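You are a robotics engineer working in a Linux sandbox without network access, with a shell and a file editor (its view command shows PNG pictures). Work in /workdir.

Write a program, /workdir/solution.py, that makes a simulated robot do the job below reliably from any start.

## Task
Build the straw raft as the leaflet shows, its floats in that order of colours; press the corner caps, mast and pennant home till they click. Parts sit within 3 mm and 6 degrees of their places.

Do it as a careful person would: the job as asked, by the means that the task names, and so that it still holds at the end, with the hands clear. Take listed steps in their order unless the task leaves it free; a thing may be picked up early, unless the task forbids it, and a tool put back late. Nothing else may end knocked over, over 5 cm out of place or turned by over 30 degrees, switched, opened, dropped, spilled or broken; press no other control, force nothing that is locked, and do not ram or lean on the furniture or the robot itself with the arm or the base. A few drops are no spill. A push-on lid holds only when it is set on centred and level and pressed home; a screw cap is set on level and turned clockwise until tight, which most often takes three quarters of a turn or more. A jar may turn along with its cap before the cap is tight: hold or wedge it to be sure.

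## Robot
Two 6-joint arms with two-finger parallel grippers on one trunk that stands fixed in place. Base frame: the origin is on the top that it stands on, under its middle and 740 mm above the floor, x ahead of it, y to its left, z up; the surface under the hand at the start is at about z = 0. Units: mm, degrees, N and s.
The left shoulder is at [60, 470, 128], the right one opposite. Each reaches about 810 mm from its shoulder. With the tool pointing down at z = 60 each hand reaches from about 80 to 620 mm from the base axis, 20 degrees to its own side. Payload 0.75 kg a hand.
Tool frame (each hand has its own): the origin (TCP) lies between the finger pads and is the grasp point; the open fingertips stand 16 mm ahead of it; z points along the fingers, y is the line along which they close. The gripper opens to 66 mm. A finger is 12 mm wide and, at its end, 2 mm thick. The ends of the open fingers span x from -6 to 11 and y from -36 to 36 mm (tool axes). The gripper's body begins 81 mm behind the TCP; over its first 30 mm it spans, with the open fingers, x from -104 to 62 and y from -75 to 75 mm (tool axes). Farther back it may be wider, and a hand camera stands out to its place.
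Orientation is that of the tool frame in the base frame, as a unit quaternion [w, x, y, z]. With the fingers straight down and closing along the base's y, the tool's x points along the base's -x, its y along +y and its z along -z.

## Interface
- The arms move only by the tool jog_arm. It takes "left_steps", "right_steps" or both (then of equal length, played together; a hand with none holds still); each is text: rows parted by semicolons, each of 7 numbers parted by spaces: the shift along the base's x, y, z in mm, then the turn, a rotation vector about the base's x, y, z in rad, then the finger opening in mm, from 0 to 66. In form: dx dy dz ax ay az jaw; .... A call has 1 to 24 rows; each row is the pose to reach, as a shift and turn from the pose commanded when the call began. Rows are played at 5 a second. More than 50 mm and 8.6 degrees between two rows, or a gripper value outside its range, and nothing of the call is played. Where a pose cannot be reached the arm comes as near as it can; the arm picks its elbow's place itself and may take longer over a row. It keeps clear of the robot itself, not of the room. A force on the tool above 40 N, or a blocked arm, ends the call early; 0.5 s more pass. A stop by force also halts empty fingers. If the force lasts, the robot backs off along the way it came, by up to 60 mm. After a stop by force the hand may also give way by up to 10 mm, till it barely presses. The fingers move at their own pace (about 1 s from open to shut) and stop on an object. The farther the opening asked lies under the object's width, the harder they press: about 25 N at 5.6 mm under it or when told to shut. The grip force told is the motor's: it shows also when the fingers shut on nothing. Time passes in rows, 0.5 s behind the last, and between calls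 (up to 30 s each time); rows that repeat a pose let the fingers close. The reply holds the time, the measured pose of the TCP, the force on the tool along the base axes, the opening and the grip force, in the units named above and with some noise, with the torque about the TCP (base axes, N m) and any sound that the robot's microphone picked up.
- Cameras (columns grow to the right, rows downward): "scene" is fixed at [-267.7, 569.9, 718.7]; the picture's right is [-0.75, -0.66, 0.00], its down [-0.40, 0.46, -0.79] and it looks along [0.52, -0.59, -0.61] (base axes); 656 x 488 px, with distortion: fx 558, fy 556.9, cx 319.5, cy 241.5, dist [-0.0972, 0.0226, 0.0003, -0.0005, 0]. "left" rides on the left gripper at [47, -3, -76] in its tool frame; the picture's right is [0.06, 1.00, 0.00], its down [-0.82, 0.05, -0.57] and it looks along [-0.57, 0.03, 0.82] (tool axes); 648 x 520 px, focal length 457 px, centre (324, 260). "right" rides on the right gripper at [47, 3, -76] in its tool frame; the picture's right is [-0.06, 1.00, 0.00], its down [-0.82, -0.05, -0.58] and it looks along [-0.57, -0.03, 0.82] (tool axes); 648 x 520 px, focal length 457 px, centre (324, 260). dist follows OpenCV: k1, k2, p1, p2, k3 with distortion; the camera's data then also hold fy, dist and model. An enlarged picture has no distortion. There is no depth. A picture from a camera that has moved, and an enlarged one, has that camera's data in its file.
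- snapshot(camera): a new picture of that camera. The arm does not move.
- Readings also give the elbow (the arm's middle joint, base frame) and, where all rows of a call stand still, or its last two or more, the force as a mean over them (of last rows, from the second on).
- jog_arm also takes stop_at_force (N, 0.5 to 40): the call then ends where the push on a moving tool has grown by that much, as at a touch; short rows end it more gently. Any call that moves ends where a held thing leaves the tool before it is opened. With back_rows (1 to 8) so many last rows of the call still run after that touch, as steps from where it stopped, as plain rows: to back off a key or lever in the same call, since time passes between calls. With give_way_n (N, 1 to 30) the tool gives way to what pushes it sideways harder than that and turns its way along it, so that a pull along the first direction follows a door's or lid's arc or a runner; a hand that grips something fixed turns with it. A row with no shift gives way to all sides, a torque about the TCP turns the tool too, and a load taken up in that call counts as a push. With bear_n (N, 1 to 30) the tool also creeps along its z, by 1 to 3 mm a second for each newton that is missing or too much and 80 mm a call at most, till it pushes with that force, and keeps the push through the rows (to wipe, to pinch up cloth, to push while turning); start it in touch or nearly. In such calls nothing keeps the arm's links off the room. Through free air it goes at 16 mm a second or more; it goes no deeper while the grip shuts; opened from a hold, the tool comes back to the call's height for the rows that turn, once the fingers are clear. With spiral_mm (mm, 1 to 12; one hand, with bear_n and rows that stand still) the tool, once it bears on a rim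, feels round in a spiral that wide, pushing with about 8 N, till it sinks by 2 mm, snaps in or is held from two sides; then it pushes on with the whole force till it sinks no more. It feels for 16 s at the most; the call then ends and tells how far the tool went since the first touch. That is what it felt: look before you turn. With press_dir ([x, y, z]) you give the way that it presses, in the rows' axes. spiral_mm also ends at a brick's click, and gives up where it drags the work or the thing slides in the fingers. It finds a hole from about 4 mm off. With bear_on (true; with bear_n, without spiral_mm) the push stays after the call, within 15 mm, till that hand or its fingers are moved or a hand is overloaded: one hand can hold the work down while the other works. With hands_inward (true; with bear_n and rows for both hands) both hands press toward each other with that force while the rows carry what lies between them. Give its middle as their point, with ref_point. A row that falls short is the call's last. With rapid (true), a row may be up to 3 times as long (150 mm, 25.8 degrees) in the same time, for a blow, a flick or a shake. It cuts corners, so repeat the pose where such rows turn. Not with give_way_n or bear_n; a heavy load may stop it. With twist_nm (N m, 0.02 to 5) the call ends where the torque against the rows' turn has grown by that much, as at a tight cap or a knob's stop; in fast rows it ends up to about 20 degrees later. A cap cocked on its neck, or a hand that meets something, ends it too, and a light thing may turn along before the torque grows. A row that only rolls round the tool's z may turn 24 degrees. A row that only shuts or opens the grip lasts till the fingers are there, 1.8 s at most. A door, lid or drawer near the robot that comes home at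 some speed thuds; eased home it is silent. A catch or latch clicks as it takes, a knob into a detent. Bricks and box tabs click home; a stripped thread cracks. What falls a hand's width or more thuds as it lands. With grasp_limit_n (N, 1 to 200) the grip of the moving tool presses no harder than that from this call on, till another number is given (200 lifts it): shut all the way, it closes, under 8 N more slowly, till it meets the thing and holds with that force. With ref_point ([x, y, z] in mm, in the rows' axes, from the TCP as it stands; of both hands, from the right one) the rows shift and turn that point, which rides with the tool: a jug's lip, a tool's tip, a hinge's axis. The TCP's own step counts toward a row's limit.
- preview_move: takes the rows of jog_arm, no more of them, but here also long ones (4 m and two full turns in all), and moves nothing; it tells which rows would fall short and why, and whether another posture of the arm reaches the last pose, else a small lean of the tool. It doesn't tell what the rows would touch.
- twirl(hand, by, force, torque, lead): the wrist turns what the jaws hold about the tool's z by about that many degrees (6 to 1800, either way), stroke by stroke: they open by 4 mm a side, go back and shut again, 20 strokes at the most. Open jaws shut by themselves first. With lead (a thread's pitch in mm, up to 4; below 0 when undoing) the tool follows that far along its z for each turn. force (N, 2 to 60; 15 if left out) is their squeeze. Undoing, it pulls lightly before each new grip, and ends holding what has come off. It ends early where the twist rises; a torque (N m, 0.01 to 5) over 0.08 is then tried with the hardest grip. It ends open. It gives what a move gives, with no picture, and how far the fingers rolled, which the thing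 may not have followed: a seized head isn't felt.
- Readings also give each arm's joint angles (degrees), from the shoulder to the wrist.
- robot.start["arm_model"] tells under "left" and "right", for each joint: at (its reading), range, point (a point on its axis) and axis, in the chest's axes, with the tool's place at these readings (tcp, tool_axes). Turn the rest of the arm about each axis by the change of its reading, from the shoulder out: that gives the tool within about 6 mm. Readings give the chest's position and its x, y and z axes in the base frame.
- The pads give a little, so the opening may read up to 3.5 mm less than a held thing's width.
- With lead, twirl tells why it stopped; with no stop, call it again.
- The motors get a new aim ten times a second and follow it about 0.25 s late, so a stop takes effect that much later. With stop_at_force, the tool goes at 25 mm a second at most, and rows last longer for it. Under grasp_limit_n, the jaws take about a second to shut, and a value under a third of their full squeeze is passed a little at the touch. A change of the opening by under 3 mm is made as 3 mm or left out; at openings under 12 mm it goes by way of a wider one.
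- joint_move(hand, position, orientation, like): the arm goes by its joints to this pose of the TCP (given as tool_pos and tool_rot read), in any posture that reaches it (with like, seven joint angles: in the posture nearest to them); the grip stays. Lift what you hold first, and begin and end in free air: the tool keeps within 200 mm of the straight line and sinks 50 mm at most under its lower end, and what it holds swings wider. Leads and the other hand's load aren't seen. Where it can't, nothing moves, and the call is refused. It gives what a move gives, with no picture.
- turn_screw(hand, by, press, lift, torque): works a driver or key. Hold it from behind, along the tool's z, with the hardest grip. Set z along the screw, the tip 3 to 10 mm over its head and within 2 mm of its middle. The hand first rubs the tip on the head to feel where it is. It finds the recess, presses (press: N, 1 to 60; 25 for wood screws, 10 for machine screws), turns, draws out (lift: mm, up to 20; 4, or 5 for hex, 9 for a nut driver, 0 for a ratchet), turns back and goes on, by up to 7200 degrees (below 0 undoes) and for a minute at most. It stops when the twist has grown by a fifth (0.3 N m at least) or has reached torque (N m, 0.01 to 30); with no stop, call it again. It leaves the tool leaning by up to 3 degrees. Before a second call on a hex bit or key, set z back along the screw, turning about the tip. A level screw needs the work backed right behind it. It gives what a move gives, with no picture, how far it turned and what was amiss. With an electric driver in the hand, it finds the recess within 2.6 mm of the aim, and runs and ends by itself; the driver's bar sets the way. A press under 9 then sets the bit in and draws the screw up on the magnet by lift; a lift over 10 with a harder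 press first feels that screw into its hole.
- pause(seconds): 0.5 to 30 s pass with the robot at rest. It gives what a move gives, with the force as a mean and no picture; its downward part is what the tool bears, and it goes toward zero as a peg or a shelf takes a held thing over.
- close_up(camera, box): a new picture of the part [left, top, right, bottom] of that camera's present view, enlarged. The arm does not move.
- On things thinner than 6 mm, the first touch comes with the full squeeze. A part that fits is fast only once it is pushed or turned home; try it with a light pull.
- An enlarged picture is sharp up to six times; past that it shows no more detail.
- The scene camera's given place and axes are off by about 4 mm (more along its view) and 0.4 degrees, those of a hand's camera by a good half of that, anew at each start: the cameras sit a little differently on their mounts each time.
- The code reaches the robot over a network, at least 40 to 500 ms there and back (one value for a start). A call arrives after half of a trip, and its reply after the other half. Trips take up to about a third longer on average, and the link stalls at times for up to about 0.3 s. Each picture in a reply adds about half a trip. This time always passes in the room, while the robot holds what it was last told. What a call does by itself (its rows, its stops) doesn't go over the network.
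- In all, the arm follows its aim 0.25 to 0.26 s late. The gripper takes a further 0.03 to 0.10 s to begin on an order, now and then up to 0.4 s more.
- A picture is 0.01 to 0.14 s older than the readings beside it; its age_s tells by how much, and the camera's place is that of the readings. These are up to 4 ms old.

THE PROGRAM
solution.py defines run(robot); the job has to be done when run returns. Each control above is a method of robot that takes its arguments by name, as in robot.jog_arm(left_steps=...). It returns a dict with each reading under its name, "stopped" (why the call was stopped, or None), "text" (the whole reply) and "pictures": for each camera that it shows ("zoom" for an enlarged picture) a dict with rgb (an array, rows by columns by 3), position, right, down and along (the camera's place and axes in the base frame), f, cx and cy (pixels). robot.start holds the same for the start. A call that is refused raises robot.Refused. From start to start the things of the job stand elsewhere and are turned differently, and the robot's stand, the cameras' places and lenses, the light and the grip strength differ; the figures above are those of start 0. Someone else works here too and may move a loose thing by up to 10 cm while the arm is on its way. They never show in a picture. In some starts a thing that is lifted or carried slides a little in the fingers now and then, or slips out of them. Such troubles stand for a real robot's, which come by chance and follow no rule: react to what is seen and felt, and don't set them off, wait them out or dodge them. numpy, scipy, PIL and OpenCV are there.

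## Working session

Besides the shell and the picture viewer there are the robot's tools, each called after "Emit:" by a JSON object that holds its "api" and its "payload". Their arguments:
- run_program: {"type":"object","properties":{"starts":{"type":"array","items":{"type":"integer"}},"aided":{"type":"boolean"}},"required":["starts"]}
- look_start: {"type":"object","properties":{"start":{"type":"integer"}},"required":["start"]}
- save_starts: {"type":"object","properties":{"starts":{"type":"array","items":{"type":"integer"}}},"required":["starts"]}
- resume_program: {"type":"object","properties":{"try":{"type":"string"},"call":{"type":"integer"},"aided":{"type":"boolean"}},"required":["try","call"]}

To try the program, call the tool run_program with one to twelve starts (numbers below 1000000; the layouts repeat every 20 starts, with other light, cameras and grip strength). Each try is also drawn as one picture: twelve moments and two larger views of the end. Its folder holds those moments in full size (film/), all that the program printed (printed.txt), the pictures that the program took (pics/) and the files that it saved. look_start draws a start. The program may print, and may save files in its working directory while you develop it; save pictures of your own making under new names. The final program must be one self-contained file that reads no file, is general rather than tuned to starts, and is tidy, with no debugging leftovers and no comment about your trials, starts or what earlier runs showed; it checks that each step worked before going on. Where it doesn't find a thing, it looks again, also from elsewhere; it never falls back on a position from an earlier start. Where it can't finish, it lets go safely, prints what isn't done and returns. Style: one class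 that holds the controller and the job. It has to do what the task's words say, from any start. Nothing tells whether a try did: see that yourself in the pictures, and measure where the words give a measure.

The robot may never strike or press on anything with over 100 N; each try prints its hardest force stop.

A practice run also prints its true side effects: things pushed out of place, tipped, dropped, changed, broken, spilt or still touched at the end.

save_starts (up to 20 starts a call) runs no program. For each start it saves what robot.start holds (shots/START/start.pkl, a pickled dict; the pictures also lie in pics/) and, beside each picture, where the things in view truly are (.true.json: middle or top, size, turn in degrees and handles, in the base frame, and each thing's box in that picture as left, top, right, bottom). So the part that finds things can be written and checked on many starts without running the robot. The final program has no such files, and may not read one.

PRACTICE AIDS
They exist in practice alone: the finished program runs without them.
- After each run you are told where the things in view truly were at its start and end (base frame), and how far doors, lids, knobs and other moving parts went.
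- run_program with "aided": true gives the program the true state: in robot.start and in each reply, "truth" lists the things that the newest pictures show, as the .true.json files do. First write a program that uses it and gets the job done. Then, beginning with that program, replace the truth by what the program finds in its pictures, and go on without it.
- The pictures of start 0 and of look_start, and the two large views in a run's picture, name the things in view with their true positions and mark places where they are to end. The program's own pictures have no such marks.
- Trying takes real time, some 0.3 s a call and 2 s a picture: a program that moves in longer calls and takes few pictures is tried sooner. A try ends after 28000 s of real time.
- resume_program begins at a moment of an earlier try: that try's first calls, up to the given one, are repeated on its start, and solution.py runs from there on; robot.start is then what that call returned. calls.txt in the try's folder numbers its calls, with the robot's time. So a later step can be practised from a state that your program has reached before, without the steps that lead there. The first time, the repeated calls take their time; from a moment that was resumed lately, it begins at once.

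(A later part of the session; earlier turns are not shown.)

```bash
cd /workdir && cat src/b_vision.py dev/lib.py dev/shapes1.py dev/kin.py
```

```text
# ---------------------------------------------------------------- pictures
# A colour is a stretch in the plane of log(red / green) and log(blue / green).

COLOURS = {
    "white": ((-0.04, 0.02), (0.05, -0.06)), "wood": ((0.10, -0.16), (0.22, -0.36)),
    "brown": ((0.31, -0.33), (0.52, -0.58)), "orange": ((0.58, -0.75), (0.90, -1.30)),
    "yellow": ((0.15, -0.85), (0.22, -1.80)), "red": ((0.90, -0.15), (1.60, -0.20)),
    "green": ((-0.30, -0.42), (-0.75, -0.90)), "blue": ((-0.25, 0.40), (-0.70, 0.68)),
    "purple": ((0.35, 0.45), (0.55, 0.80)), "pink": ((0.38, 0.08), (0.70, 0.16)),
}


def tint(rgb):
    light = np.log(rgb + 6)
    return light[..., 0] - light[..., 1], light[..., 2] - light[..., 1]


def likeness(view, rgb, colour):
    """How surely each pixel has that colour, from 0 to 1."""
    dark = np.clip((view.dark - rgb.max(-1)) / (0.4 * view.dark) + 0.5, 0, 1)
    a, b = tint(rgb)
    a, b = a - view.cast[0], b - view.cast[1]
    if colour == "black":
        return dark * np.clip((0.42 - np.hypot(a, b)) / 0.15, 0, 1)
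    apart = {}
    for name, ((a0, b0), (a1, b1)) in COLOURS.items():
        t = np.clip(((a - a0) * (a1 - a0) + (b - b0) * (b1 - b0)) / ((a1 - a0) ** 2 + (b1 - b0) ** 2), 0, 1)
        apart[name] = np.hypot(a - a0 - t * (a1 - a0), b - b0 - t * (b1 - b0))
    own = apart.pop(colour)
    sure = np.clip(0.5 + (np.min(list(apart.values()), axis=0) - own) / 0.12, 0, 1)
    return sure * (1 - dark) if colour == "white" else sure


def project(view, points):
    """Pixels of points given in the camera's frame."""
    return points[..., :2] / np.maximum(points[..., 2:], 1e-3) * view.f + view.centre


def sight_lines(view, pixels):
    pixels = np.atleast_2d(np.asarray(pixels, float))
    return np.c_[(pixels - view.centre) / view.f, np.ones(len(pixels))]


def in_picture(view, points, margin=4):
    u, v = project(view, points).T
    height, width = view.rgb.shape[:2]
    return (points[:, 2] > 15) & (u > margin) & (u < width - margin) & (v > margin) & (v < height - margin)


def edge_samples(view, parts, T, hiders):
    """The edge points that the view should show of the parts (shape, colour), whose frame is T in the camera's.
    The hiders are other things (shape, pose in the camera's frame) that may stand before them."""
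    eye = inv(T)[:3, 3]
    solids = [s for part, _ in parts for s in part.solids]
    columns = []
    for number, (part, _) in enumerate(parts):
        place, tangent, out, off, crease, index = contours(part, eye)
        seen = carry(T, place)
        keep = in_picture(view, seen)
        keep[keep] = ~blocked(solids, eye, (place + 0.4 * off)[keep])
        place, tangent, out, crease, index, seen = (c[keep] for c in (place, tangent, out, crease, index, seen))
        across = unit(np.cross(tangent, place - eye))
        across *= np.where((across * out).sum(1) < 0, -1, 1)[:, None]
        beside = across * (2.5 * seen[:, 2:] / view.f)
        keep = np.linalg.norm(np.cross(tangent, unit(place - eye)), axis=1) > 0.25
        for other, S in hiders:
            back = inv(S) @ T
            for side in (-1.5, 1.5):
                keep[keep] = ~blocked(other.solids, inv(S)[:3, 3], carry(back, (place + side * beside)[keep]), 0.99)
        inner = crease | blocked(part.solids, eye, place + beside, 9.0)
        normal = unit((across @ T[:3, :3].T)[:, :2])
        columns.append([c[keep] for c in (place, project(view, seen), normal, inner, index,
                                          np.full(len(place), number))])
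    place, pixel, normal, inner, index, owner = (np.concatenate(column) for column in zip(*columns))
    return Record(place=place, pixel=pixel, normal=normal, inner=inner, index=index, owner=owner)


def edge_scores(view, samples, colours, reach):
    """Along each sample's normal: the contrast, and how well each spot passes for that edge."""
    offsets = np.arange(-reach - 4, reach + 5)
    tangent = samples.normal[:, ::-1] * (1, -1)
    profile = 0
    for side in (-1.2, 0, 1.2):
        spots = ((samples.pixel + side * tangent)[:, None] + offsets[:, None] * samples.normal[:, None])
        profile = profile + cv2.remap(view.rgb, spots.astype(np.float32), None, cv2.INTER_LINEAR,
                                      borderMode=cv2.BORDER_REPLICATE) / 3
    contrast = np.linalg.norm(profile[:, 4:-2] - profile[:, 2:-4], axis=2)
    level = np.linalg.norm(profile[:, 3:-3], axis=2)
    like = np.zeros(profile.shape[:2])
    for number, colour in enumerate(colours):
        mine = samples.owner == number
        like[mine] = likeness(view, profile[mine], colour)
    inside = np.maximum(like[:, :-6], like[:, 1:-5])
    outside = np.minimum(like[:, 6:], like[:, 5:-1])
    suits = np.where(samples.inner[:, None], 0.6 * inside * (0.4 + 0.6 * outside), inside * (1 - 0.85 * outside))
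    strength = contrast / (4 + 0.07 * level)
    return contrast, suits * strength ** 2 / (1 + strength ** 2)


def edge_peaks(contrast, score, reach):
    """The best three edges along each normal: offsets in pixels, and scores."""
    before, here, after = contrast[:, :-2], contrast[:, 1:-1], contrast[:, 2:]
    peak = (here > before) & (here >= after)
    offset = np.arange(-reach, reach + 1) + 0.5 * (after - before) / np.maximum(2 * here - before - after, 1e-6)
    score = score[:, 1:-1] * peak
    best = np.argsort(-score, axis=1)[:, :3]
    score = np.take_along_axis(score, best, 1)
    return np.where(score > 0, np.take_along_axis(offset, best, 1), 0), score


def edge_rates(view, samples, T):
    """How far each sample has gone along its normal at pose T, and its rates for a step of T."""
    seen = carry(T, samples.place)
    gone = ((project(view, seen) - samples.pixel) * samples.normal).sum(1)
    pull = np.c_[samples.normal, -(samples.normal * seen[:, :2]).sum(1) / seen[:, 2]] * (view.f / seen[:, 2:])
    pull = pull @ T[:3, :3]
    return gone, np.c_[pull, np.cross(samples.place, pull)]


def fit_edges(view, parts, T, doubt, hiders=(), start=None):
    """Fit the pose T (in the camera's frame; doubt is its covariance) to the edges in the picture.
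    Gives the pose, what the picture tells about it (an information matrix) and how well the edges match."""
    expected, T = T, T if start is None else start
    firmness, colours = np.linalg.inv(doubt), [colour for _, colour in parts]
    root, dice = np.linalg.cholesky(doubt), np.random.default_rng(0)
    result, reach = Record(pose=T, info=np.zeros((6, 6)), match=0.0, count=0, samples=None), None
    for turn in range(6):
        samples = edge_samples(view, parts, T, hiders)
        if len(samples.place) < 8:
            return Record(pose=expected, info=np.zeros((6, 6)), match=0.0, count=0, samples=None)
        rates = edge_rates(view, samples, T)[1]
        if reach is None:
            reach = int(np.clip(2.5 * np.percentile(np.linalg.norm(rates @ root, axis=1), 80), 4, 60))
        contrast, score = edge_scores(view, samples, colours, reach)
        if reach > 6:
            T = T @ step(best_step(score, rates, unstep(inv(expected) @ T), root, reach, dice))
            reach = max(reach // 2, 5) if reach > 14 else 5
            continue
        offset, score = edge_peaks(contrast, score, reach)
        for width in (2.5, 1.8, 1.2, 0.9, 0.9):
            gone, rates = edge_rates(view, samples, T)
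            miss = offset - gone[:, None]
            share = score / (1 + (miss / width) ** 2) ** 2
            best = share.argmax(1)[:, None]
            miss, share = np.take_along_axis(miss, best, 1)[:, 0], np.take_along_axis(share, best, 1)[:, 0]
            weight = share / (0.6 ** 2 * max(1.0, share.sum() / 40))
            info = (rates.T * weight) @ rates
            T = T @ step(np.linalg.solve(info + firmness,
                                         rates.T @ (weight * miss) - firmness @ unstep(inv(expected) @ T)))
        met = (np.abs(miss) < 1.5) & (share > 0.12)
        samples.found, samples.share = gone + miss, share
        outline = ~samples.inner if (~samples.inner).sum() >= 8 else np.ones(len(met), bool)
        result = Record(pose=T, info=info, match=met[outline].mean(), count=int(met.sum()), samples=samples)
        if np.percentile(np.abs(gone), 90) < 1.0:
            break
    return result


def best_step(score, rates, strayed, root, reach, dice):
    """A random search for the step that lays the most samples on edges."""
    some = slice(None, None, len(rates) // 400 + 1)
    score, rates = score[some].astype(np.float32), rates[some]
    rows, centre, spread = np.arange(len(rates)), np.zeros(6), np.eye(6)
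    spread *= min(1.2, reach / 2 / np.percentile(np.linalg.norm(rates @ root, axis=1), 80))
    origin = np.linalg.solve(root, strayed)
    for blur in (reach / 7, reach / 10, reach / 14, reach / 20, reach / 30):
        soft = cv2.GaussianBlur(cv2.dilate(score, np.ones((1, 2 * int(blur) + 1))), (0, 1), max(blur, 0.7))
        soft[:, [0, -1]] = 0
        tries = centre + np.vstack([np.zeros(6), dice.normal(size=(700, 6))]) @ spread.T
        columns = np.clip(np.rint(tries @ (rates @ root).T).astype(int) + reach + 1, 0, score.shape[1] - 1)
        worth = soft[rows, columns].mean(1) - 0.004 * ((tries + origin) ** 2).sum(1)
        elite = tries[np.argsort(-worth)[:25]]
        centre = elite[0]
        spread = np.linalg.cholesky((elite - centre).T @ (elite - centre) / 25 + 0.02 * spread @ spread.T)
    return root @ centre


def doubt_of(shift, degrees):
    """A pose's covariance from its likely errors along and about its own axes."""
    return np.diag(np.r_[np.broadcast_to(shift, 3), np.radians(np.broadcast_to(degrees, 3))] ** 2)


def adjoint(T):
    """Turns a small step of the frame T into the same step of T's parent frame."""
    turn, out = T[:3, :3], np.zeros((6, 6))
    out[:3, :3] = out[3:, 3:] = turn
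    out[:3, 3:] = np.cross(T[:3, 3], turn.T).T
    return out


def doubt_at(doubt, T):
    """The covariance that a frame's doubt brings to the frame T fixed in it."""
    shift = adjoint(inv(T))
    return shift @ doubt @ shift.T
import glob,pickle,json,sys,time
for f in ('0_head','a_geom','b_vision'): exec(compile(open(f'/workdir/src/{f}.py').read(),f'src/{f}.py','exec'))
np.set_printoptions(precision=2,suppress=True,linewidth=200)
def mkview(p,rgb=None):
    rgb=p['rgb'] if rgb is None else rgb
    R=np.array([p['right'],p['down'],p['along']],float).T; u,_,vt=np.linalg.svd(R)
    return Record(rgb=cv2.GaussianBlur(rgb.astype(np.float32),(0,0),0.6),raw=rgb,f=p['f'],centre=np.array([p['cx']-0.5,p['cy']-0.5]),told=pose(u@vt,p['position']),dark=70.,cast=(0,0))
def loadview(path):
    return mkview(json.load(open(path[:-4]+'.json')),cv2.imread(path)[:,:,::-1].copy())
def draw(view,sam,im=None,sc=1,col=None):
    if im is None: im=cv2.resize(view.raw[:,:,::-1],None,fx=sc,fy=sc,interpolation=cv2.INTER_CUBIC)
    if sam is None: return im
    sh=getattr(sam,'share',np.ones(len(sam.pixel)))
    for p,i,s in zip(sam.pixel,sam.inner,sh):
        c=col or ((0,0,255) if s<0.12 else (255,255,0) if i else (0,255,0))
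        cv2.circle(im,(int((p[0]+.5)*sc*16-8),int((p[1]+.5)*sc*16-8)),10,c,-1,cv2.LINE_AA,4)
    return im
def grid(ims,cols,out='dev/o.png',sc=1):
    ims=[cv2.resize(i,None,fx=sc,fy=sc,interpolation=cv2.INTER_AREA) if sc!=1 else i for i in ims]
    while len(ims)%cols: ims.append(ims[0]*0)
    cv2.imwrite(out,np.vstack([np.hstack(ims[i:i+cols]) for i in range(0,len(ims),cols)]))
P2=dict(cap_r=8,cap_h=17,cap_c=1.5,cap_b=4.3,cap_m=5.3,c1x=-190,c1y=-248,c2x=-138,c2y=-331,c3x=-186,c3y=252,tz=-8.6,
 ring_R=14,ring_r=5.5,ring_x=-8,ring_y=-428,
 ms_x=-40,ms_y=-335,ms_r=12,ms_z=20,m_r=4,m_z=150,m_c=1,m_c0=24,m_c1=27,m_cr=6.5,m_b=2.8,m_tx=0,m_ty=0,
 s_x=55,s_y=-330,s_r=7,s_h=90,s_b=4.6,s_w=46,s_t=0.6,s_z0=6,s_z1=72,
 p_x=-130,p_y=-240,p_r=7,p_h=24,p_c=1.2,p_l=36,p_z0=3,p_z1=22,p_zt=12,p_t=0.7,so_x=20.7,so_r=8,so_z=22,so_cr=5.3,so_br=4.3,so_cz=1.5,bo_x=-41.5,bo_r=8,bo_z=21,bo_c=1.5)
def cap(p): return joined(turned([(p.cap_r,0),(p.cap_r,p.cap_h-p.cap_c),(p.cap_r-p.cap_c,p.cap_h)]),bore(p.cap_m,0,-1))
def world2(P):
    p=Record(**P)
    mast=joined(turned([(p.m_r,p.ms_z-3),(p.m_r,p.m_z-p.m_c),(p.m_r-p.m_c,p.m_z)],3),turned([(p.m_cr,p.m_c0),(p.m_cr,p.m_c1)]))
    sail=joined(turned([(p.s_r,0),(p.s_r,p.s_h)],3),bore(p.s_b,p.s_h),box((-p.s_w,p.s_w),(-p.s_t,p.s_t),(p.s_z0,p.s_z1)))
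    pen=joined(turned([(p.p_r,0),(p.p_r,p.p_h-p.p_c),(p.p_r-p.p_c,p.p_h)]),block([(s*p.p_t,-y,z) for s in(1,-1) for y,z in((6,p.p_z0),(6,p.p_z1),(p.p_l,p.p_zt))],1.5))
    return [(moved(at(p.c1x,p.c1y,p.tz),cap(p)),'black'),(moved(at(p.c2x,p.c2y,0),cap(p)),'black'),(moved(at(p.c3x,p.c3y,p.tz+p.cap_h)@about(0,180),cap(p)),'black'),
      (moved(at(p.ring_x,p.ring_y,p.tz+p.ring_r),torus(p.ring_R,p.ring_r)),'orange'),
      (moved(at(p.ms_x,p.ms_y,0),turned([(p.ms_r,0),(p.ms_r,p.ms_z)])),'any'),(moved(at(p.ms_x,p.ms_y,0)@about(0,p.m_tx)@about(1,p.m_ty),mast),'purple'),
      (moved(at(p.s_x,p.s_y,0),sail),'any'),(moved(at(p.p_x,p.p_y,0),pen),'pink'),(moved(at(P['dk_x'],P['dk_y'],P['bar_z']),deck(P)),'brown')]
_like=likeness
def likeness(view,rgb,colour): return np.full(rgb.shape[:-1],0.6) if colour=='any' else _like(view,rgb,colour)
def Tm(R=None,p=None):
    T=np.eye(4)
    if R is not None: T[:3,:3]=R
    if p is not None: T[:3,3]=p
    return T
def fk(h,q):
    sg=-1 if h=='left' else 1
    q1,q2,q3,q4,q5,q6=q
    T=Tm(Rz(sg*q1),[60,-sg*470,128])@Tm(Ry(q2))@Tm(Ry(q3-90),[60,0,300])@Tm(Rx(sg*q4),[0,0,0])@Tm(Ry(q5),[300,0,0])@Tm(Rx(sg*q6))@Tm(Ry(90),[200,0,0])
    return T
def ik(h,T):
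    sg=-1 if h=='left' else 1
    w=T[:3,3]-200*T[:3,2]-np.array([60,-sg*470,128]); az=np.degrees(np.arctan2(w[1],w[0]))
    r=np.hypot(w[0],w[1]); d=np.linalg.norm(w); a=np.hypot(300,60); b=300
    if d>a+b-3: return None
    A=np.degrees(np.arccos((a*a+d*d-b*b)/(2*a*d))); C=180-np.degrees(np.arccos((a*a+b*b-d*d)/(2*a*b)))
    q2=np.degrees(np.arctan2(r,w[2]))-A-11.31; q3=C+11.31
    M=(Rz(az)@Ry(q2+q3-90)).T@T[:3,:3]@Ry(-90)
    e=Rot.from_matrix(M).as_euler('XYX',degrees=True)
    return np.array([sg*az,q2,q3,sg*e[0],e[1],sg*e[2]])
```

```bash
cd /workdir && cat dev/shapes0.py dev/base.py dev/t4.py dev/lay.py; python3 dev/lay.py | head -90; cat solution.py | tail -50
```

```text
P0=dict(rail_y0=81,rail_y1=104,rail_x=97,rail_z=6,blk_x0=79,blk_x1=96,blk_y0=82,blk_y1=100,blk_z=20,pin_x=88,pin_y=91,pin_r=4,pin_z=40,pin_c=1.0,
 pitch=26,tooth_w=6.5,tooth_top=4,tooth_zs=12,tooth_z=16,tooth_y0=82,tooth_y1=100,wall_x=78,wall_y0=101.5,wall_z=16,cr_x0=83,cr_x1=93,cr_z=4,
 b_x0=-155,b_x1=115,b_y=360,b_z=-9,fl_x=-128,fl_p=43,fl_y=250,fl_z=14,fl_r=6,fl_l=100,
 bar_w=9,bar_l=98,bar_t=8,bar_hx=88,bar_hr=5,peg_r=3.5,peg_z=20,peg_c=1,bar_x=5,bar_y=-155,bar_z=8)
def frame(p):
    p=Record(**p); parts=[]
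    for s in(1,-1):
        parts+=[box((-p.rail_x,p.rail_x),(s*p.rail_y0,s*p.rail_y1),(0,p.rail_z)),box((-p.wall_x,p.wall_x),(s*p.wall_y0,s*p.rail_y1),(1,p.wall_z)),
                box((s*p.cr_x0,s*p.cr_x1),(-85,85),(0,p.cr_z))]
        for k in range(-3,4):
            parts.append(block([(k*p.pitch+e*w,s*y,z) for e in(1,-1) for y in(p.tooth_y0,p.tooth_y1) for w,z in((p.tooth_w,1),(p.tooth_w,p.tooth_zs),(p.tooth_top,p.tooth_z))]))
        for e in(1,-1):
            parts+=[box((e*p.blk_x0,e*p.blk_x1),(s*p.blk_y0,s*p.blk_y1),(1,p.blk_z)),moved(at(e*p.pin_x,s*p.pin_y,0),turned([(p.pin_r,17),(p.pin_r,p.pin_z-p.pin_c),(p.pin_r-p.pin_c,p.pin_z)]))]
    return joined(*parts)
def board(p):
    p=Record(**p); return box((p.b_x0,p.b_x1),(-p.b_y,p.b_y),(p.b_z,0),8)
def floats(p,ks):
    p=Record(**p); return joined(*[moved(at(p.fl_x+k*p.fl_p,p.fl_y,p.fl_z)@about(0,90),turned([(p.fl_r,-p.fl_l),(p.fl_r,p.fl_l)],6)) for k in ks])
def world(p):
    return [(frame(p),'white'),(board(p),'wood'),(floats(p,(0,4)),'blue'),(floats(p,(1,2)),'red'),(floats(p,(3,5)),'yellow')]
P0.update(tooth_pw=0,dk_l=103,dk_w=23,dk_t=7,dk_hx=91,dk_hr=4.5,so_x=20,so_r=8.5,so_z=22,so_br=4.5,so_cr=5.5,bo_x=-40,bo_r=8,bo_z=21,bo_c=2,dk_x=5,dk_y=-268,
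 st_x0=-45,st_x1=55,st_w=4,st_y0=-290,st_y1=-135,st_z=8,bar2_y=-205,
 ms_x=-40,ms_y=-335,ms_r=12,ms_z=24,m_r=4,m_z=150,m_c0=30,m_c1=33,m_cr=6.5)
def bar(p):
    p=Record(**p)
    return joined(box((-p.bar_l,p.bar_l),(-p.bar_w,p.bar_w),(0,p.bar_t)),turned([(p.peg_r,1),(p.peg_r,p.peg_z-p.peg_c),(p.peg_r-p.peg_c,p.peg_z)]),*[moved(at(s*p.bar_hx,0,0),bore(p.bar_hr,p.bar_t)) for s in(1,-1)])
def deck(p):
    p=Record(**p)
    return joined(box((-p.dk_l,p.dk_l),(-p.dk_w,p.dk_w),(0,p.dk_t)),moved(at(p.bo_x,0,0),turned([(p.bo_r,1),(p.bo_r,p.bo_z-p.bo_c),(p.bo_r-p.bo_c,p.bo_z)])),
      moved(at(p.so_x,0,0),turned([(p.so_r,1),(p.so_r,p.so_z)])),moved(at(p.so_x,0,0),bore(p.so_cr,p.so_z)),*[moved(at(s*p.dk_hx,0,0),bore(p.dk_hr,p.dk_t)) for s in(1,-1)])
def world(p):
    q=Record(**p); b=bar(p)
    return [(frame(p),'white'),(board(p),'wood'),(floats(p,(0,4)),'blue'),(floats(p,(1,2)),'red'),(floats(p,(3,5)),'yellow'),
      (moved(at(q.bar_x,q.bar_y,q.bar_z),b),'green'),(moved(at(q.bar_x,q.bar2_y,q.bar_z),b),'green'),(moved(at(q.dk_x,q.dk_y,q.bar_z),deck(p)),'brown')]
import numpy as np, cv2, pickle, json, time
from scipy.spatial.transform import Rotation as Rot
DOWN=np.diag([-1.,1,-1])
def Rz(d): return Rot.from_euler('z',d,degrees=True).as_matrix()
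def Ry(d): return Rot.from_euler('y',d,degrees=True).as_matrix()
def Rx(d): return Rot.from_euler('x',d,degrees=True).as_matrix()
def q2m(q): return Rot.from_quat([q[1],q[2],q[3],q[0]]).as_matrix()
class B:
    def __init__(s,robot):
        s.r=robot; s.last=robot.start; s.n=0
        s.cmd={h:[np.array(robot.start[h+'_tool_pos'],float),q2m(robot.start[h+'_tool_rot']),float(robot.start[h+'_gripper_width'])] for h in('left','right')}
    def pose(s,h): return np.array(s.last[h+'_tool_pos'],float),q2m(s.last[h+'_tool_rot'])
    def go(s,h,p=None,R=None,jaw=None,step=40,hold=0,**kw):
        p0,R0,j0=s.cmd[h]
        p=p0 if p is None else np.array(p,float); R=R0 if R is None else R; jaw=j0 if jaw is None else jaw
        rv=Rot.from_matrix(R@R0.T).as_rotvec(); d=p-p0
        n=max(1,int(np.ceil(max(np.linalg.norm(d)/step,np.degrees(np.linalg.norm(rv))/8))))
        if n+hold>24:
            s.go(h,p0+d/2,Rot.from_rotvec(rv/2).as_matrix()@R0,jaw,step,0,**kw)
            return s.go(h,p,R,jaw,step,hold,**kw)
        rows=[list(d*k/n)+list(rv*k/n)+[jaw] for k in list(range(1,n+1))+[n]*hold]
        txt='; '.join(' '.join(f'{v:.4f}' for v in r) for r in rows)
        s.last=s.r.jog_arm(**{h+'_steps':txt},**kw)
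        s.cmd[h]=[p,R,jaw]
        return s.last
    def save(s,name,obj):
        pickle.dump(obj,open(name+'.pkl','wb'))
    def zoom_at(s,h,P,half):
        c=s.camnow(h); d=np.array(P,float)-c[0]; x=c[1].T@d
        u,v=324+457*x[0]/x[2],260+457*x[1]/x[2]; w=457*half/x[2]; hh=w*520/648
        u=np.clip(u,w,648-w); v=np.clip(v,hh,520-hh)
        return s.r.close_up(camera=h,box=[int(u-w),int(v-hh),int(u+w),int(v+hh)])
    def camnow(s,h):
        p,R=s.pose(h); sg=1 if h=='left' else -1
        M=np.array([[.06*sg,1,0],[-.82,.05*sg,-.57],[-.57,.03*sg,.82]]).T
        return p+R@np.array([47,-3*sg,-76.]),R@M
    def jgo(s,h,q,hold=3,jaw=None):
        p0,R0,j0=s.cmd[h]; q0=ik(h,Tm(R0,p0)); jaw=j0 if jaw is None else jaw
        n=max(1,int(np.ceil(max(np.abs(q-q0).max()/5,np.abs(q-q0)[:3].max()/3.5))))
        Ts=[fk(h,q0+(q-q0)*k/n) for k in list(range(1,n+1))+[n]*hold]
        for i in range(0,len(Ts),18):
            p0,R0,_=s.cmd[h]
            rows=[list(T[:3,3]-p0)+list(Rot.from_matrix(T[:3,:3]@R0.T).as_rotvec())+[jaw] for T in Ts[i:i+18]]
            s.last=s.r.jog_arm(**{h+'_steps':'; '.join(' '.join(f'{v:.5f}' for v in r) for r in rows)})
            T=Ts[i:i+18][-1]; s.cmd[h]=[T[:3,3],T[:3,:3],jaw]
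            if s.last['stopped'] or 'out of reach' in s.last['text']: print(s.last['text'])
        return s.last
    def aim(s,h,tgt,yaw,pitch,dist,roll=0):
        R=Rz(yaw)@Ry(-pitch)@Rx(roll)@DOWN; cam=np.array(tgt)-R@np.array([-.57,0,.82])*dist; p=cam-R@np.array([47,0,-76])
        return p,R,ik(h,Tm(R,p))
exec(open('dev/lib.py').read()); exec(open('dev/base.py').read()); exec(open('dev/kin.py').read())
out=pickle.load(open('dev/cams.pkl','rb'))
def chain(h,q):
    sg=-1 if h=='left' else 1
    L=[at(60,-sg*470,128)@about(2,sg*q[0]),about(1,q[1]),at(60,0,300)@about(1,q[2]-90),about(0,sg*q[3]),at(300,0,0)@about(1,q[4]),about(0,sg*q[5])]
    T=np.eye(4); fr=[]
    for l in L: T=T@l; fr.append(T)
    ax=[fr[0][:3,2]*sg,fr[1][:3,1],fr[2][:3,1],fr[3][:3,0]*sg,fr[4][:3,1],fr[5][:3,0]*sg]
    return fr,np.array(ax),np.array([f[:3,3] for f in fr]),T@at(200,0,0)@about(1,90)
def grav(h,q):
    fr,ax,pt,T=chain(h,q)
    ms=[(1,0.8,(15,0,200)),(2,0.6,(150,0,0)),(3,0.4,(250,0,0)),(4,0.15,(50,0,0)),(5,0.75,(115,0,12))]
    tau=np.zeros(6)
    for k,m,c in ms:
        c=carry(fr[k],c)
        for j in range(k+1): tau[j]+=np.cross(c-pt[j],[0,0,-9.81e-3*m])@ax[j]
    return tau
if __name__=='__main__':
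  for run,L in out.items():
    for h in('left','right'):
        D=[d for d in L if d['h']==h]
        for d in D:
            d['q']=np.array(d['read'][h+'_joint angles'])[[0,1,3,4,5,6]]; d['tau']=grav(h,d['q'])
            fr,ax,pt,T=chain(h,d['q']); d['J']=np.r_[np.cross(pt,ax).T,ax.T]
            F=np.r_[d['read'][h+'_force'],1000*np.array(d['read'][h+'_torque'])+np.cross(T[:3,3],d['read'][h+'_force'])]; d['fr']=d['J'].T@F/1000
        def pred(x,d,mode):
            dq=x[:6].copy()
            if mode>=1: dq=dq+x[12:18]*d['tau']
            if mode>=2: dq=dq+x[18:24]*np.tanh(d['tau']/0.02)*[0,0,0,1,0,1]
            if mode>=3: dq=dq+x[24:30]*np.tanh(d['fr']/np.array([1,1,1,.1,.1,.1]))
            base=step(np.r_[x[30:33],np.radians(x[33:36])]) if mode>=4 else np.eye(4)
            if mode>=5: dq=dq+x[36:42]*(d['q']-np.mean([e['q'] for e in D],0))/57
            return base@chain(h,d['q']+dq)[3]@inv(chain(h,d['q'])[3])@d['told']@step(np.r_[x[6:9],np.radians(x[9:12])])
        def res(x,mode):
            return np.array([unstep(inv(d['true'])@pred(x,d,mode))*[1,1,1,57.3,57.3,57.3] for d in D])
        for mode in (0,1,2,3,4,5):
            s=least_squares(lambda x:np.r_[(res(x,mode)*[1,1,1,4,4,4]).ravel(),x*.05],np.zeros(42),loss='soft_l1'); x=s.x
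            print(run[4:],h,mode,'rms',res(x,mode).std(0))
            if mode in(3,): print('   off',x[:6],'cam',x[6:12],'\n   comp',x[12:18],'lashg',x[18:24],'lashf',x[24:30])
            if mode==5: print('   base',x[30:36],'scale',x[36:42])
import json
for s in range(20):
    th={}
    for c in ('scene','left','right'):
        for t in json.load(open(f'shots/{s}/pics/000_{c}.true.json'))['things']:
            th[(t['name'],tuple(t['centre']))]=t
    out=[]
    fl=[]
    for k in sorted(th):
        t=th[k]; n=t['name'].split()[-1]
        c=[int(x) for x in t['centre']]
        if n=='float': fl.append((c[0],c[1],t['name'][0],t['yaw'])); continue
        out.append(f"{n}{c}".replace(' ','')+(f"y{int(t['yaw'])}" if n not in('ring','mast') and (n!='cap' or t['tilt'] not in (0,180)) else '')+(f"T{t['tilt']}" if t['tilt'] else ''))
    fl.sort()
    print(s,''.join(f[2] for f in fl),fl[0][:2],set(f[3] for f in fl),' '.join(out))
0 brryby (252, 250) {-90.0} cap[156,180,9] cap[186,242,9] cap[204,123,8]y-88T90 cap[242,-308,18] deck[385,-268,28]y0 bar[182,-287,10]y-166 bar[421,-190,27]y-97 ring[125,-70,6] mast[340,-335,84] sail[435,-330,54]y0
1 brryby (152, 250) {-90.0} cap[97,-225,9] cap[156,-317,18] deck[300,-429,11]y19 bar[125,-172,19]y-92 bar[285,-205,27]y-90 ring[77,133,6] pennant[150,-255,21]y-90 mast[240,-335,84] sail[335,-330,54]y0 frame[280,0,29]y-90
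2 brryby (252, 350) {-90.0} cap[190,-148,9] cap[194,352,9]T180 cap[195,44,8]y83T87 cap[242,-231,18] deck[385,-168,28]y0 bar[385,-105,27]y-90 bar[385,-55,27]y-90 ring[372,-328,6] mast[340,-235,84] sail[435,-230,54]y0
3 brryby (252, 250) {-90.0} cap[158,-108,9] cap[184,-32,9] cap[248,-110,18] cap[256,-314,18] deck[385,-268,28]y0 bar[197,-240,10]y-4 bar[311,-412,10]y-98 ring[550,-319,6] mast[340,-335,84] sail[435,-330,54]y0
4 brryby (252, 250) {-90.0} cap[155,166,9] cap[190,12,9] cap[425,-216,18] deck[385,-268,28]y0 bar[364,-418,10]y-73 bar[385,-155,27]y-90 ring[39,-154,6] mast[340,-335,84] sail[435,-330,54]y0 frame[380,0,29]y-90
5 brryby (152, 250) {-90.0} cap[78,-56,9] cap[104,208,9] cap[110,-60,9] cap[428,-267,9]T180 deck[315,-400,11]y173 bar[285,-205,27]y-90 bar[411,-65,10]y1 ring[65,-165,6] mast[240,-335,84] sail[335,-330,54]y0
6 brryby (152, 250) {-90.0} cap[49,-187,9] cap[110,136,8]y92T90 cap[155,-117,18] cap[412,92,9] deck[285,-268,28]y0 bar[285,-205,27]y-90 bar[285,-155,27]y-90 ring[440,-275,6] mast[240,-335,84] sail[335,-330,54]y0
7 brryby (252, 250) {-90.0} cap[182,194,9] cap[196,-31,9] cap[254,-158,18] cap[349,129,18] deck[385,-268,28]y0 bar[385,-205,27]y-90 bar[385,-155,27]y-90 ring[124,-36,6] mast[340,-335,84] sail[435,-330,54]y0
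8 brryby (252, 250) {-90.0} cap[200,193,9] cap[211,-306,9] cap[512,147,9] cap[518,-2,9] deck[386,-417,11]y-8 bar[385,-155,27]y-90 bar[521,-268,20]y96T6 ring[151,-46,6] mast[340,-335,84] sail[435,-330,54]y0
9 brryby (252, 250) {-90.0} cap[148,-147,9] cap[510,-19,8]y97T87 deck[385,-268,28]y0 bar[284,-152,24]y-98T5 bar[311,-428,10]y-125 ring[237,-48,15] pennant[250,-255,21]y-90 mast[340,-335,84] sail[435,-330,54]y0 frame[380,0,29]y-90
10 brryby (252, 250) {-90.0} cap[188,201,9] cap[202,56,9] cap[207,-226,9] cap[505,39,9] deck[199,-316,18]y-1T4 bar[385,-205,27]y-90 bar[385,-155,27]y-90 ring[121,-72,6] mast[340,-335,84] sail[435,-330,54]y0
11 brryby (252, 350) {-90.0} cap[170,-125,9] cap[212,-53,9] cap[517,193,9] cap[518,294,9] deck[276,-305,11]y-7 bar[385,-55,27]y-90 bar[396,-131,27]y67 ring[97,-187,6] mast[340,-235,84] sail[435,-230,54]y0
12 brryby (252, 250) {-90.0} cap[195,-21,9] cap[214,-338,9] cap[216,19,9] cap[396,-190,18] deck[411,-272,28]y-177 bar[351,-423,10]y97 bar[385,-155,27]y-90 ring[97,-30,6] mast[340,-335,84] sail[435,-330,54]y0
13 brryby (252, 350) {-90.0} cap[152,-158,9] cap[192,339,9] cap[195,18,9] cap[509,6,9] deck[385,-168,28]y0 bar[240,57,19]y172 bar[385,-105,27]y-90 ring[240,-313,6] mast[340,-235,84] sail[435,-230,54]y0
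14 brryby (202, 300) {-90.0} cap[104,-128,9] cap[151,-78,9] cap[155,-138,9] cap[177,63,18] deck[411,-374,16]y151T4 bar[335,-155,27]y-90 bar[335,-105,27]y-90 ring[162,-283,10]T18 mast[290,-285,84] sail[385,-280,54]y0
15 brryby (252, 250) {-90.0} cap[201,-279,9] deck[385,-268,28]y0 bar[200,-334,17]y87T4 bar[339,-168,27]y-66T5 ring[135,-141,6] pennant[250,-254,21]y-90 mast[340,-335,84] board[360,0,20]y-90 sail[435,-330,54]y0 frame[380,0,29]y-90
16 brryby (152, 250) {-90.0} cap[59,-135,9] cap[93,4,9] cap[101,-62,9] cap[133,81,18] deck[285,-268,28]y0 bar[60,-198,15]y-86T3 bar[285,-155,27]y-90 ring[152,-160,15] mast[240,-335,84] sail[335,-330,54]y0
17 brryby (202, 300) {-90.0} cap[141,-107,9] cap[159,91,9] cap[186,-155,18] cap[195,48,18] deck[276,-341,11]y2 bar[335,-155,27]y-90 bar[335,-105,27]y-90 ring[196,-265,15] mast[290,-285,84] sail[385,-280,54]y0
18 brryby (252, 350) {-90.0} cap[154,-166,9] cap[197,59,9] cap[207,150,9] deck[385,-168,28]y0 bar[302,-294,10]y98 bar[367,-53,27]y77 ring[233,-83,15] pennant[250,-154,21]y-90 mast[340,-235,84] sail[435,-230,54]y0
19 brryby (202, 300) {-90.0} cap[149,-19,9] cap[159,279,9] cap[207,-59,18] cap[314,-218,18] deck[136,-257,16]y-101T6 bar[194,-97,21]y-91T5 bar[420,-334,13]y-97T31 ring[391,-358,6] mast[290,-285,84] sail[385,-280,54]y0
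    if p is not None: T[:3,3]=p
    return T
def fk(h,q):
    sg=-1 if h=='left' else 1
    q1,q2,q3,q4,q5,q6=q
    T=Tm(Rz(sg*q1),[60,-sg*470,128])@Tm(Ry(q2))@Tm(Ry(q3-90),[60,0,300])@Tm(Rx(sg*q4),[0,0,0])@Tm(Ry(q5),[300,0,0])@Tm(Rx(sg*q6))@Tm(Ry(90),[200,0,0])
    return T
def ik(h,T):
    sg=-1 if h=='left' else 1
    w=T[:3,3]-200*T[:3,2]-np.array([60,-sg*470,128]); az=np.degrees(np.arctan2(w[1],w[0]))
    r=np.hypot(w[0],w[1]); d=np.linalg.norm(w); a=np.hypot(300,60); b=300
    if d>a+b-3: return None
    A=np.degrees(np.arccos((a*a+d*d-b*b)/(2*a*d))); C=180-np.degrees(np.arccos((a*a+b*b-d*d)/(2*a*b)))
    q2=np.degrees(np.arctan2(r,w[2]))-A-11.31; q3=C+11.31
    M=(Rz(az)@Ry(q2+q3-90)).T@T[:3,:3]@Ry(-90)
    e=Rot.from_matrix(M).as_euler('XYX',degrees=True)
    return np.array([sg*az,q2,q3,sg*e[0],e[1],sg*e[2]])
def run(robot):
    b=B(robot); h='left'; log=[]
    for k in('left','right'): b.cmd[k][1]=DOWN
    b.jgo('right',ik('right',Tm(DOWN,[200,-250,260])))
    def note(tag,q=None):
        r=b.last; T=Tm(q2m(r[h+'_tool_rot']),r[h+'_tool_pos']); log.append((tag,q,ik(h,T),r[h+'_force']+r[h+'_torque'],r['t'],r['stopped']))
        print(tag,r['t'],r[h+'_tool_pos'],np.round(ik(h,T),2),r[h+'_force'],r['stopped'] or '')
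    def play(q):
        p0,R0,jaw=b.cmd[h]; T=fk(h,q)
        b.last=robot.jog_arm(left_steps='; '.join([' '.join(f'{v:.6f}' for v in list(T[:3,3]-p0)+list(Rot.from_matrix(T[:3,:3]@R0.T).as_rotvec())+[0])]*2)); b.cmd[h]=[T[:3,3],T[:3,:3],0]
    for xy in([380,30],[130,330]):
        b.jgo(h,ik(h,Tm(DOWN,[*xy,120])),jaw=0); b.go(h,[*xy,55]); z=55; last=99
        while True:
            z-=3; b.go(h,[*xy,z]); now=b.last['left_tool_pos'][2]
            if now<34 and last-now<.7: break
            last=now
        q0=ik(h,Tm(DOWN,[*xy,z+3])); play(q0); note('touch',q0); e=np.eye(6); far=xy[0]>200
        for d in((1,2,3) if far else (.7,1.4)): q=q0+e[1]*d; play(q); note(f'sh{d}',q)
        q1=q
        for j,a in((2,1),(4,1.2),(0,.8),(3,1.5)):
            for s in(-1,1,0): q=q1+e[j]*s*a; play(q); note(f'j{j} {s}',q)
        play(q0); b.go(h,[*xy,120])
    b.jgo(h,ik(h,Tm(DOWN,[380,30,120]))); b.go(h,[380,30,50])
    for kw in(dict(bear_n=20),dict(bear_n=20,give_way_n=4)):
        note('before'); z0=b.last['left_tool_pos']
        for k in range(2):
            b.last=robot.jog_arm(left_steps='; '.join(['0 0 0 0 0 0 0']*15),**kw); note(str(kw))
        print(b.last['text'][:400].split('left_tool_pos')[0],b.last['text'].split('chest axes')[1])
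        b.last=robot.pause(seconds=1); note('pause')
        b.last=robot.jog_arm(left_steps='0 0 15 0 0 0 0; 0 0 30 0 0 0 0; 0 0 50 0 0 0 0'); note('up50')
        b.last=robot.jog_arm(left_steps=f"0 0 {50-b.last['left_tool_pos'][2]:.1f} 0 0 0 0")
    b.last=robot.jog_arm(left_steps='0 0 40 0 0 0 0; 0 0 80 0 0 0 0')
    b.save('exp5',log)
```

View /workdir/start0/pics/000_scene.png

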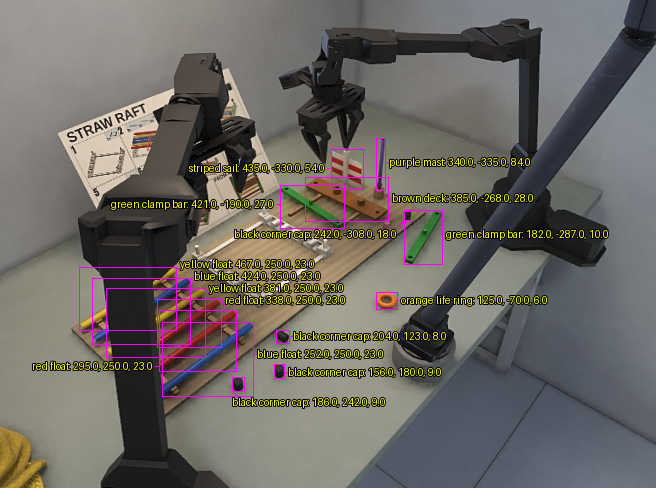

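```bash
cd /workdir && tail -32 runs/009_start4/printed.txt | cut -c1-330; cat dev/t19.py dev/t20.py; python3 - <<'E'
import pickle
s=pickle.load(open('shots/3/start.pkl','rb'))
print({k:v for k,v in s.items() if k not in('pictures','text','arm_model')})
print({k:v for k,v in s['pictures']['left'].items() if k!='rgb'})
d=pickle.load(open('runs/005_start7/calib.pkl','rb')); print(type(d),len(d)); print(d[0].keys() if isinstance(d[0],dict) else [type(x) for x in d[0]])
c=pickle.load(open('dev/cams.pkl','rb')); print(c.keys(), list(c.values())[0][0].keys())
d=pickle.load(open('runs/006_start22/exp2.pkl','rb')); print(type(d), [type(x) for x in d]); c=pickle.load(open('dev/cams2.pkl','rb')); print(type(c), len(c))
E
```

```text
j3 0 33.0 [380.8, 29.3, 24.0] [53.75 44.79 59.62  0.57 75.43 53.95] [-2.6, 4.7, 28.7] 
touch 59.2 [127.9, 331.6, 17.5] [ 6.4000e+01 -2.2560e+01  1.5714e+02 -1.4000e-01  4.5370e+01  6.3870e+01] [1.7, -3.8, -5.9] 
sh0.7 60.3 [127.7, 332.5, 17.3] [ 6.3850e+01 -2.2390e+01  1.5707e+02 -7.0000e-02  4.5680e+01  6.3670e+01] [-1.3, 2.1, 1.6] 
sh1.4 61.3 [127.3, 333.2, 16.2] [ 6.3800e+01 -2.1770e+01  1.5692e+02  1.0000e-02  4.5870e+01  6.3570e+01] [-1.5, 5.5, 5.3] 
j2 -1 62.3 [128.9, 330.5, 17.4] [ 6.3840e+01 -2.1570e+01  1.5645e+02 -1.4000e-01  4.5840e+01  6.3820e+01] [-0.6, 3.3, -2.0] 
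j2 1 63.3 [127.4, 333.2, 16.3] [ 63.96 -21.95 157.02  -0.2   45.75  64.11] [5.3, -7.8, 5.6] 
j2 0 64.3 [127.4, 333.3, 16.4] [ 6.381e+01 -2.195e+01  1.570e+02 -6.000e-02  4.583e+01  6.397e+01] [-0.8, 2.2, 0.8] 
j4 -1 65.5 [127.5, 333.4, 16.2] [ 6.3770e+01 -2.1920e+01  1.5703e+02 -7.0000e-02  4.5760e+01  6.3580e+01] [-4.9, 9.1, 21.1] 
j4 1 66.5 [126.1, 336.5, 16.7] [ 64.04 -21.97 156.95  -0.39  46.92  64.43] [1.1, 2.7, 0.9] 
j4 0 67.5 [126.1, 336.5, 16.6] [ 63.85 -21.99 157.    -0.2   46.84  63.65] [-3.8, 9.7, 20.6] 
j0 -1 68.5 [126.1, 336.6, 16.5] [ 63.37 -21.95 156.99   0.28  46.85  63.29] [-8.3, 8.5, 21.4] 
j0 1 69.5 [126.1, 336.2, 16.6] [ 64.36 -21.97 156.98  -0.67  46.79  64.6 ] [1.2, 8.2, 14.6] 
j0 0 70.5 [126.0, 336.3, 16.6] [ 64.38 -22.   157.    -0.67  46.8   64.61] [-2.0, 3.7, 13.3] 
j3 -1 71.5 [126.1, 336.4, 16.6] [ 64.21 -21.97 156.98  -0.55  46.84  63.57] [-7.3, 5.4, 14.0] 
j3 1 72.5 [126.1, 336.0, 16.6] [ 63.98 -22.02 157.01  -0.25  46.7   64.84] [1.3, 7.0, 13.3] 
j3 0 73.5 [126.1, 336.1, 16.6] [ 6.3710e+01 -2.1950e+01  1.5696e+02  1.0000e-02  4.6780e+01  6.3710e+01] [-1.7, 4.1, 11.8] 
before 84.2 [378.0, 30.4, 61.1] [5.411e+01 4.250e+01 5.662e+01 3.000e-02 8.104e+01 5.365e+01] [0.7, -1.1, 3.9] 
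{'bear_n': 20} 87.9 [380.3, 26.2, 24.1] [54.11 44.27 60.59  0.2  73.72 53.6 ] [-1.1, 0.8, 22.1] 
{'bear_n': 20} 91.5 [380.3, 26.2, 24.1] [54.12 44.14 60.84  0.17 73.44 53.62] [0.3, 0.2, 21.8] 
t: 91.5
 : [[1.0, 0.0, 0.0003], [0.0, 1.0, 0.0], [-0.0003, 0.0, 1.0]]
stops so far: 1, the hardest at 45 N
pause 93.1 [380.3, 26.2, 24.1] [54.12 44.14 60.84  0.17 73.44 53.62] [-0.9, 0.3, 22.2] 
up50 94.3 [376.3, 33.4, 39.0] [54.   44.2  57.8   0.21 79.86 53.62] [-0.8, -0.2, -4.1] 
before 95.1 [376.2, 33.3, 46.2] [54.02 44.21 56.39  0.19 81.67 53.65] [2.2, -4.3, -5.9] 
{'bear_n': 20, 'give_way_n': 4} 98.7 [380.6, 26.4, 24.0] [54.07 44.28 60.59  0.2  73.71 53.56] [-1.8, 0.9, 21.6] 
{'bear_n': 20, 'give_way_n': 4} 102.3 [380.7, 26.4, 24.0] [54.04 44.21 60.71  0.27 73.56 53.63] [-1.0, 0.4, 22.9] 
t: 102.3
 : [[1.0, 0.0, 0.0003], [0.0, 1.0, 0.0], [-0.0003, 0.0, 1.0]]
stops so far: 1, the hardest at 45 N
pause 103.9 [380.7, 26.4, 24.0] [54.04 44.21 60.71  0.27 73.56 53.63] [-0.4, -0.3, 22.8] 
up50 105.2 [376.7, 33.1, 39.5] [53.96 44.21 57.68  0.28 79.87 53.56] [-1.0, 1.4, -4.6] 
exec(open('dev/t4.py').read().replace("__name__=='__main__'","False"))
C,Q,tag,F=pickle.load(open('dev/mot.pkl','rb')); h='left'
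tau=[];G=[]
for q,f in zip(Q,F):
    fr,ax,pt,T=chain(h,q); J=np.r_[np.cross(pt,ax).T,ax.T]
    tau.append(J.T@np.r_[f[:3],1000*f[3:]+np.cross(T[:3,3],f[:3])]/1000); G.append(grav(h,q))
tau=np.array(tau); E=C-Q; n=len(C)//2; G=np.array(G)
for sl in(slice(0,n),slice(n,None)):
  print('q',C[sl][0],'grav',G[sl][0])
  for j in range(6):
    k,b=np.polyfit(tau[sl,j],E[sl,j],1); print(j,'deg/Nm %.2f'%k,'K Nm/rad %.0f'%(57.3/k),'e0 %.2f'%b,'res %.3f'%np.std(E[sl,j]-k*tau[sl,j]-b),'e range',np.percentile(E[sl,j],[5,95]),'tau range',np.percentile(tau[sl,j],[5,95]))
p=pickle.load(open('runs/006_start22/exp2.pkl','rb'))['data'][0]; print({k:v for k,v in p['pic'].items() if k!='rgb'}); print(p['read'])
exec(open('dev/t4.py').read().replace("__name__=='__main__'","False"))
for run,L in out.items():
    for h in('left','right'):
        D=[d for d in L if d['h']==h]; S=at(60,470 if h=='left' else -470,128)
        for d in D: d['q']=np.array(d['read'][h+'_joint angles'])[[0,1,3,4,5,6]]; d['tau']=grav(h,d['q']); d['pre']=inv(chain(h,d['q'])[3])@d['told']
        def pred(x,d,mode):
            dq=x[:6]+x[18:24]*d['tau']*mode
            return S@step(np.r_[x[12:15],np.radians(x[15:18])])@inv(S)@chain(h,d['q']+dq)[3]@d['pre']@step(np.r_[x[6:9],np.radians(x[9:12])])
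        res=lambda x,mode:np.array([unstep(inv(d['true'])@pred(x,d,mode))*[1,1,1,57.3,57.3,57.3] for d in D])
        for mode in(0,1):
            x=least_squares(lambda x:np.r_[(res(x,mode)*[1,1,1,4,4,4]).ravel(),x*np.r_[[.1]*6,[.1]*3,[1]*3,[.03]*3,[.3]*3,[1]*6]],np.zeros(24),loss='soft_l1').x
            print(run[4:],h,mode,'rms',res(x,mode).std(0),'\n   off',x[:6],'cam',x[6:12],'base',x[12:18],'comp',x[18:])
{'stopped': None, 't': 0.0, 'left_tool_pos': [342.4, 82.5, 220.6], 'left_tool_rot': [-0.005, 0.003, 1.0, 0.007], 'left_force': [0.2, 0.8, 0.5], 'left_torque': [0.0, -0.01, 0.01], 'left_gripper_width': 66.0, 'left_grip_force': 0.0, 'left_joint angles': [53.9, 26.6, 0.0, 53.7, 0.1, 100.8, 53.6], 'left_elbow': [170.0, 318.9, 370.1], 'right_tool_pos': [359.2, -211.9, 222.3], 'right_tool_rot': [-0.005, 0.0, 1.0, -0.005], 'right_force': [-0.2, 0.2, 0.3], 'right_torque': [0.04, 0.02, 0.04], 'right_gripper_width': 66.0, 'right_grip_force': 0.0, 'right_joint angles': [40.8, 7.5, 0.0, 81.6, 0.0, 91.7, 40.8], 'right_elbow': [133.9, -405.9, 418.0], 'chest position': [-0.0, -0.0, 128.0], 'chest axes': [[1.0, 0.0, 0.0], [0.0, 1.0, 0.0], [0.0, 0.0, 1.0]]}
{'position': array([296.2,  78.2, 296.9]), 'right': array([-0.0561,  0.9983,  0.0141]), 'down': array([0.8229, 0.0381, 0.5668]), 'along': array([ 0.5654,  0.0434, -0.8237]), 'f': 456.7, 'cx': 324.0, 'cy': 260.0, 'age_s': 0.116}
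<class 'list'> 60
dict_keys(['h', 'cmd', 'read', 'pic'])
dict_keys(['005_start7', '005_start22']) dict_keys(['h', 'read', 'told', 'true', 'info', 'count', 'cmd'])
<class 'dict'> [<class 'str'>, <class 'str'>]
<class 'dict'> 45
```

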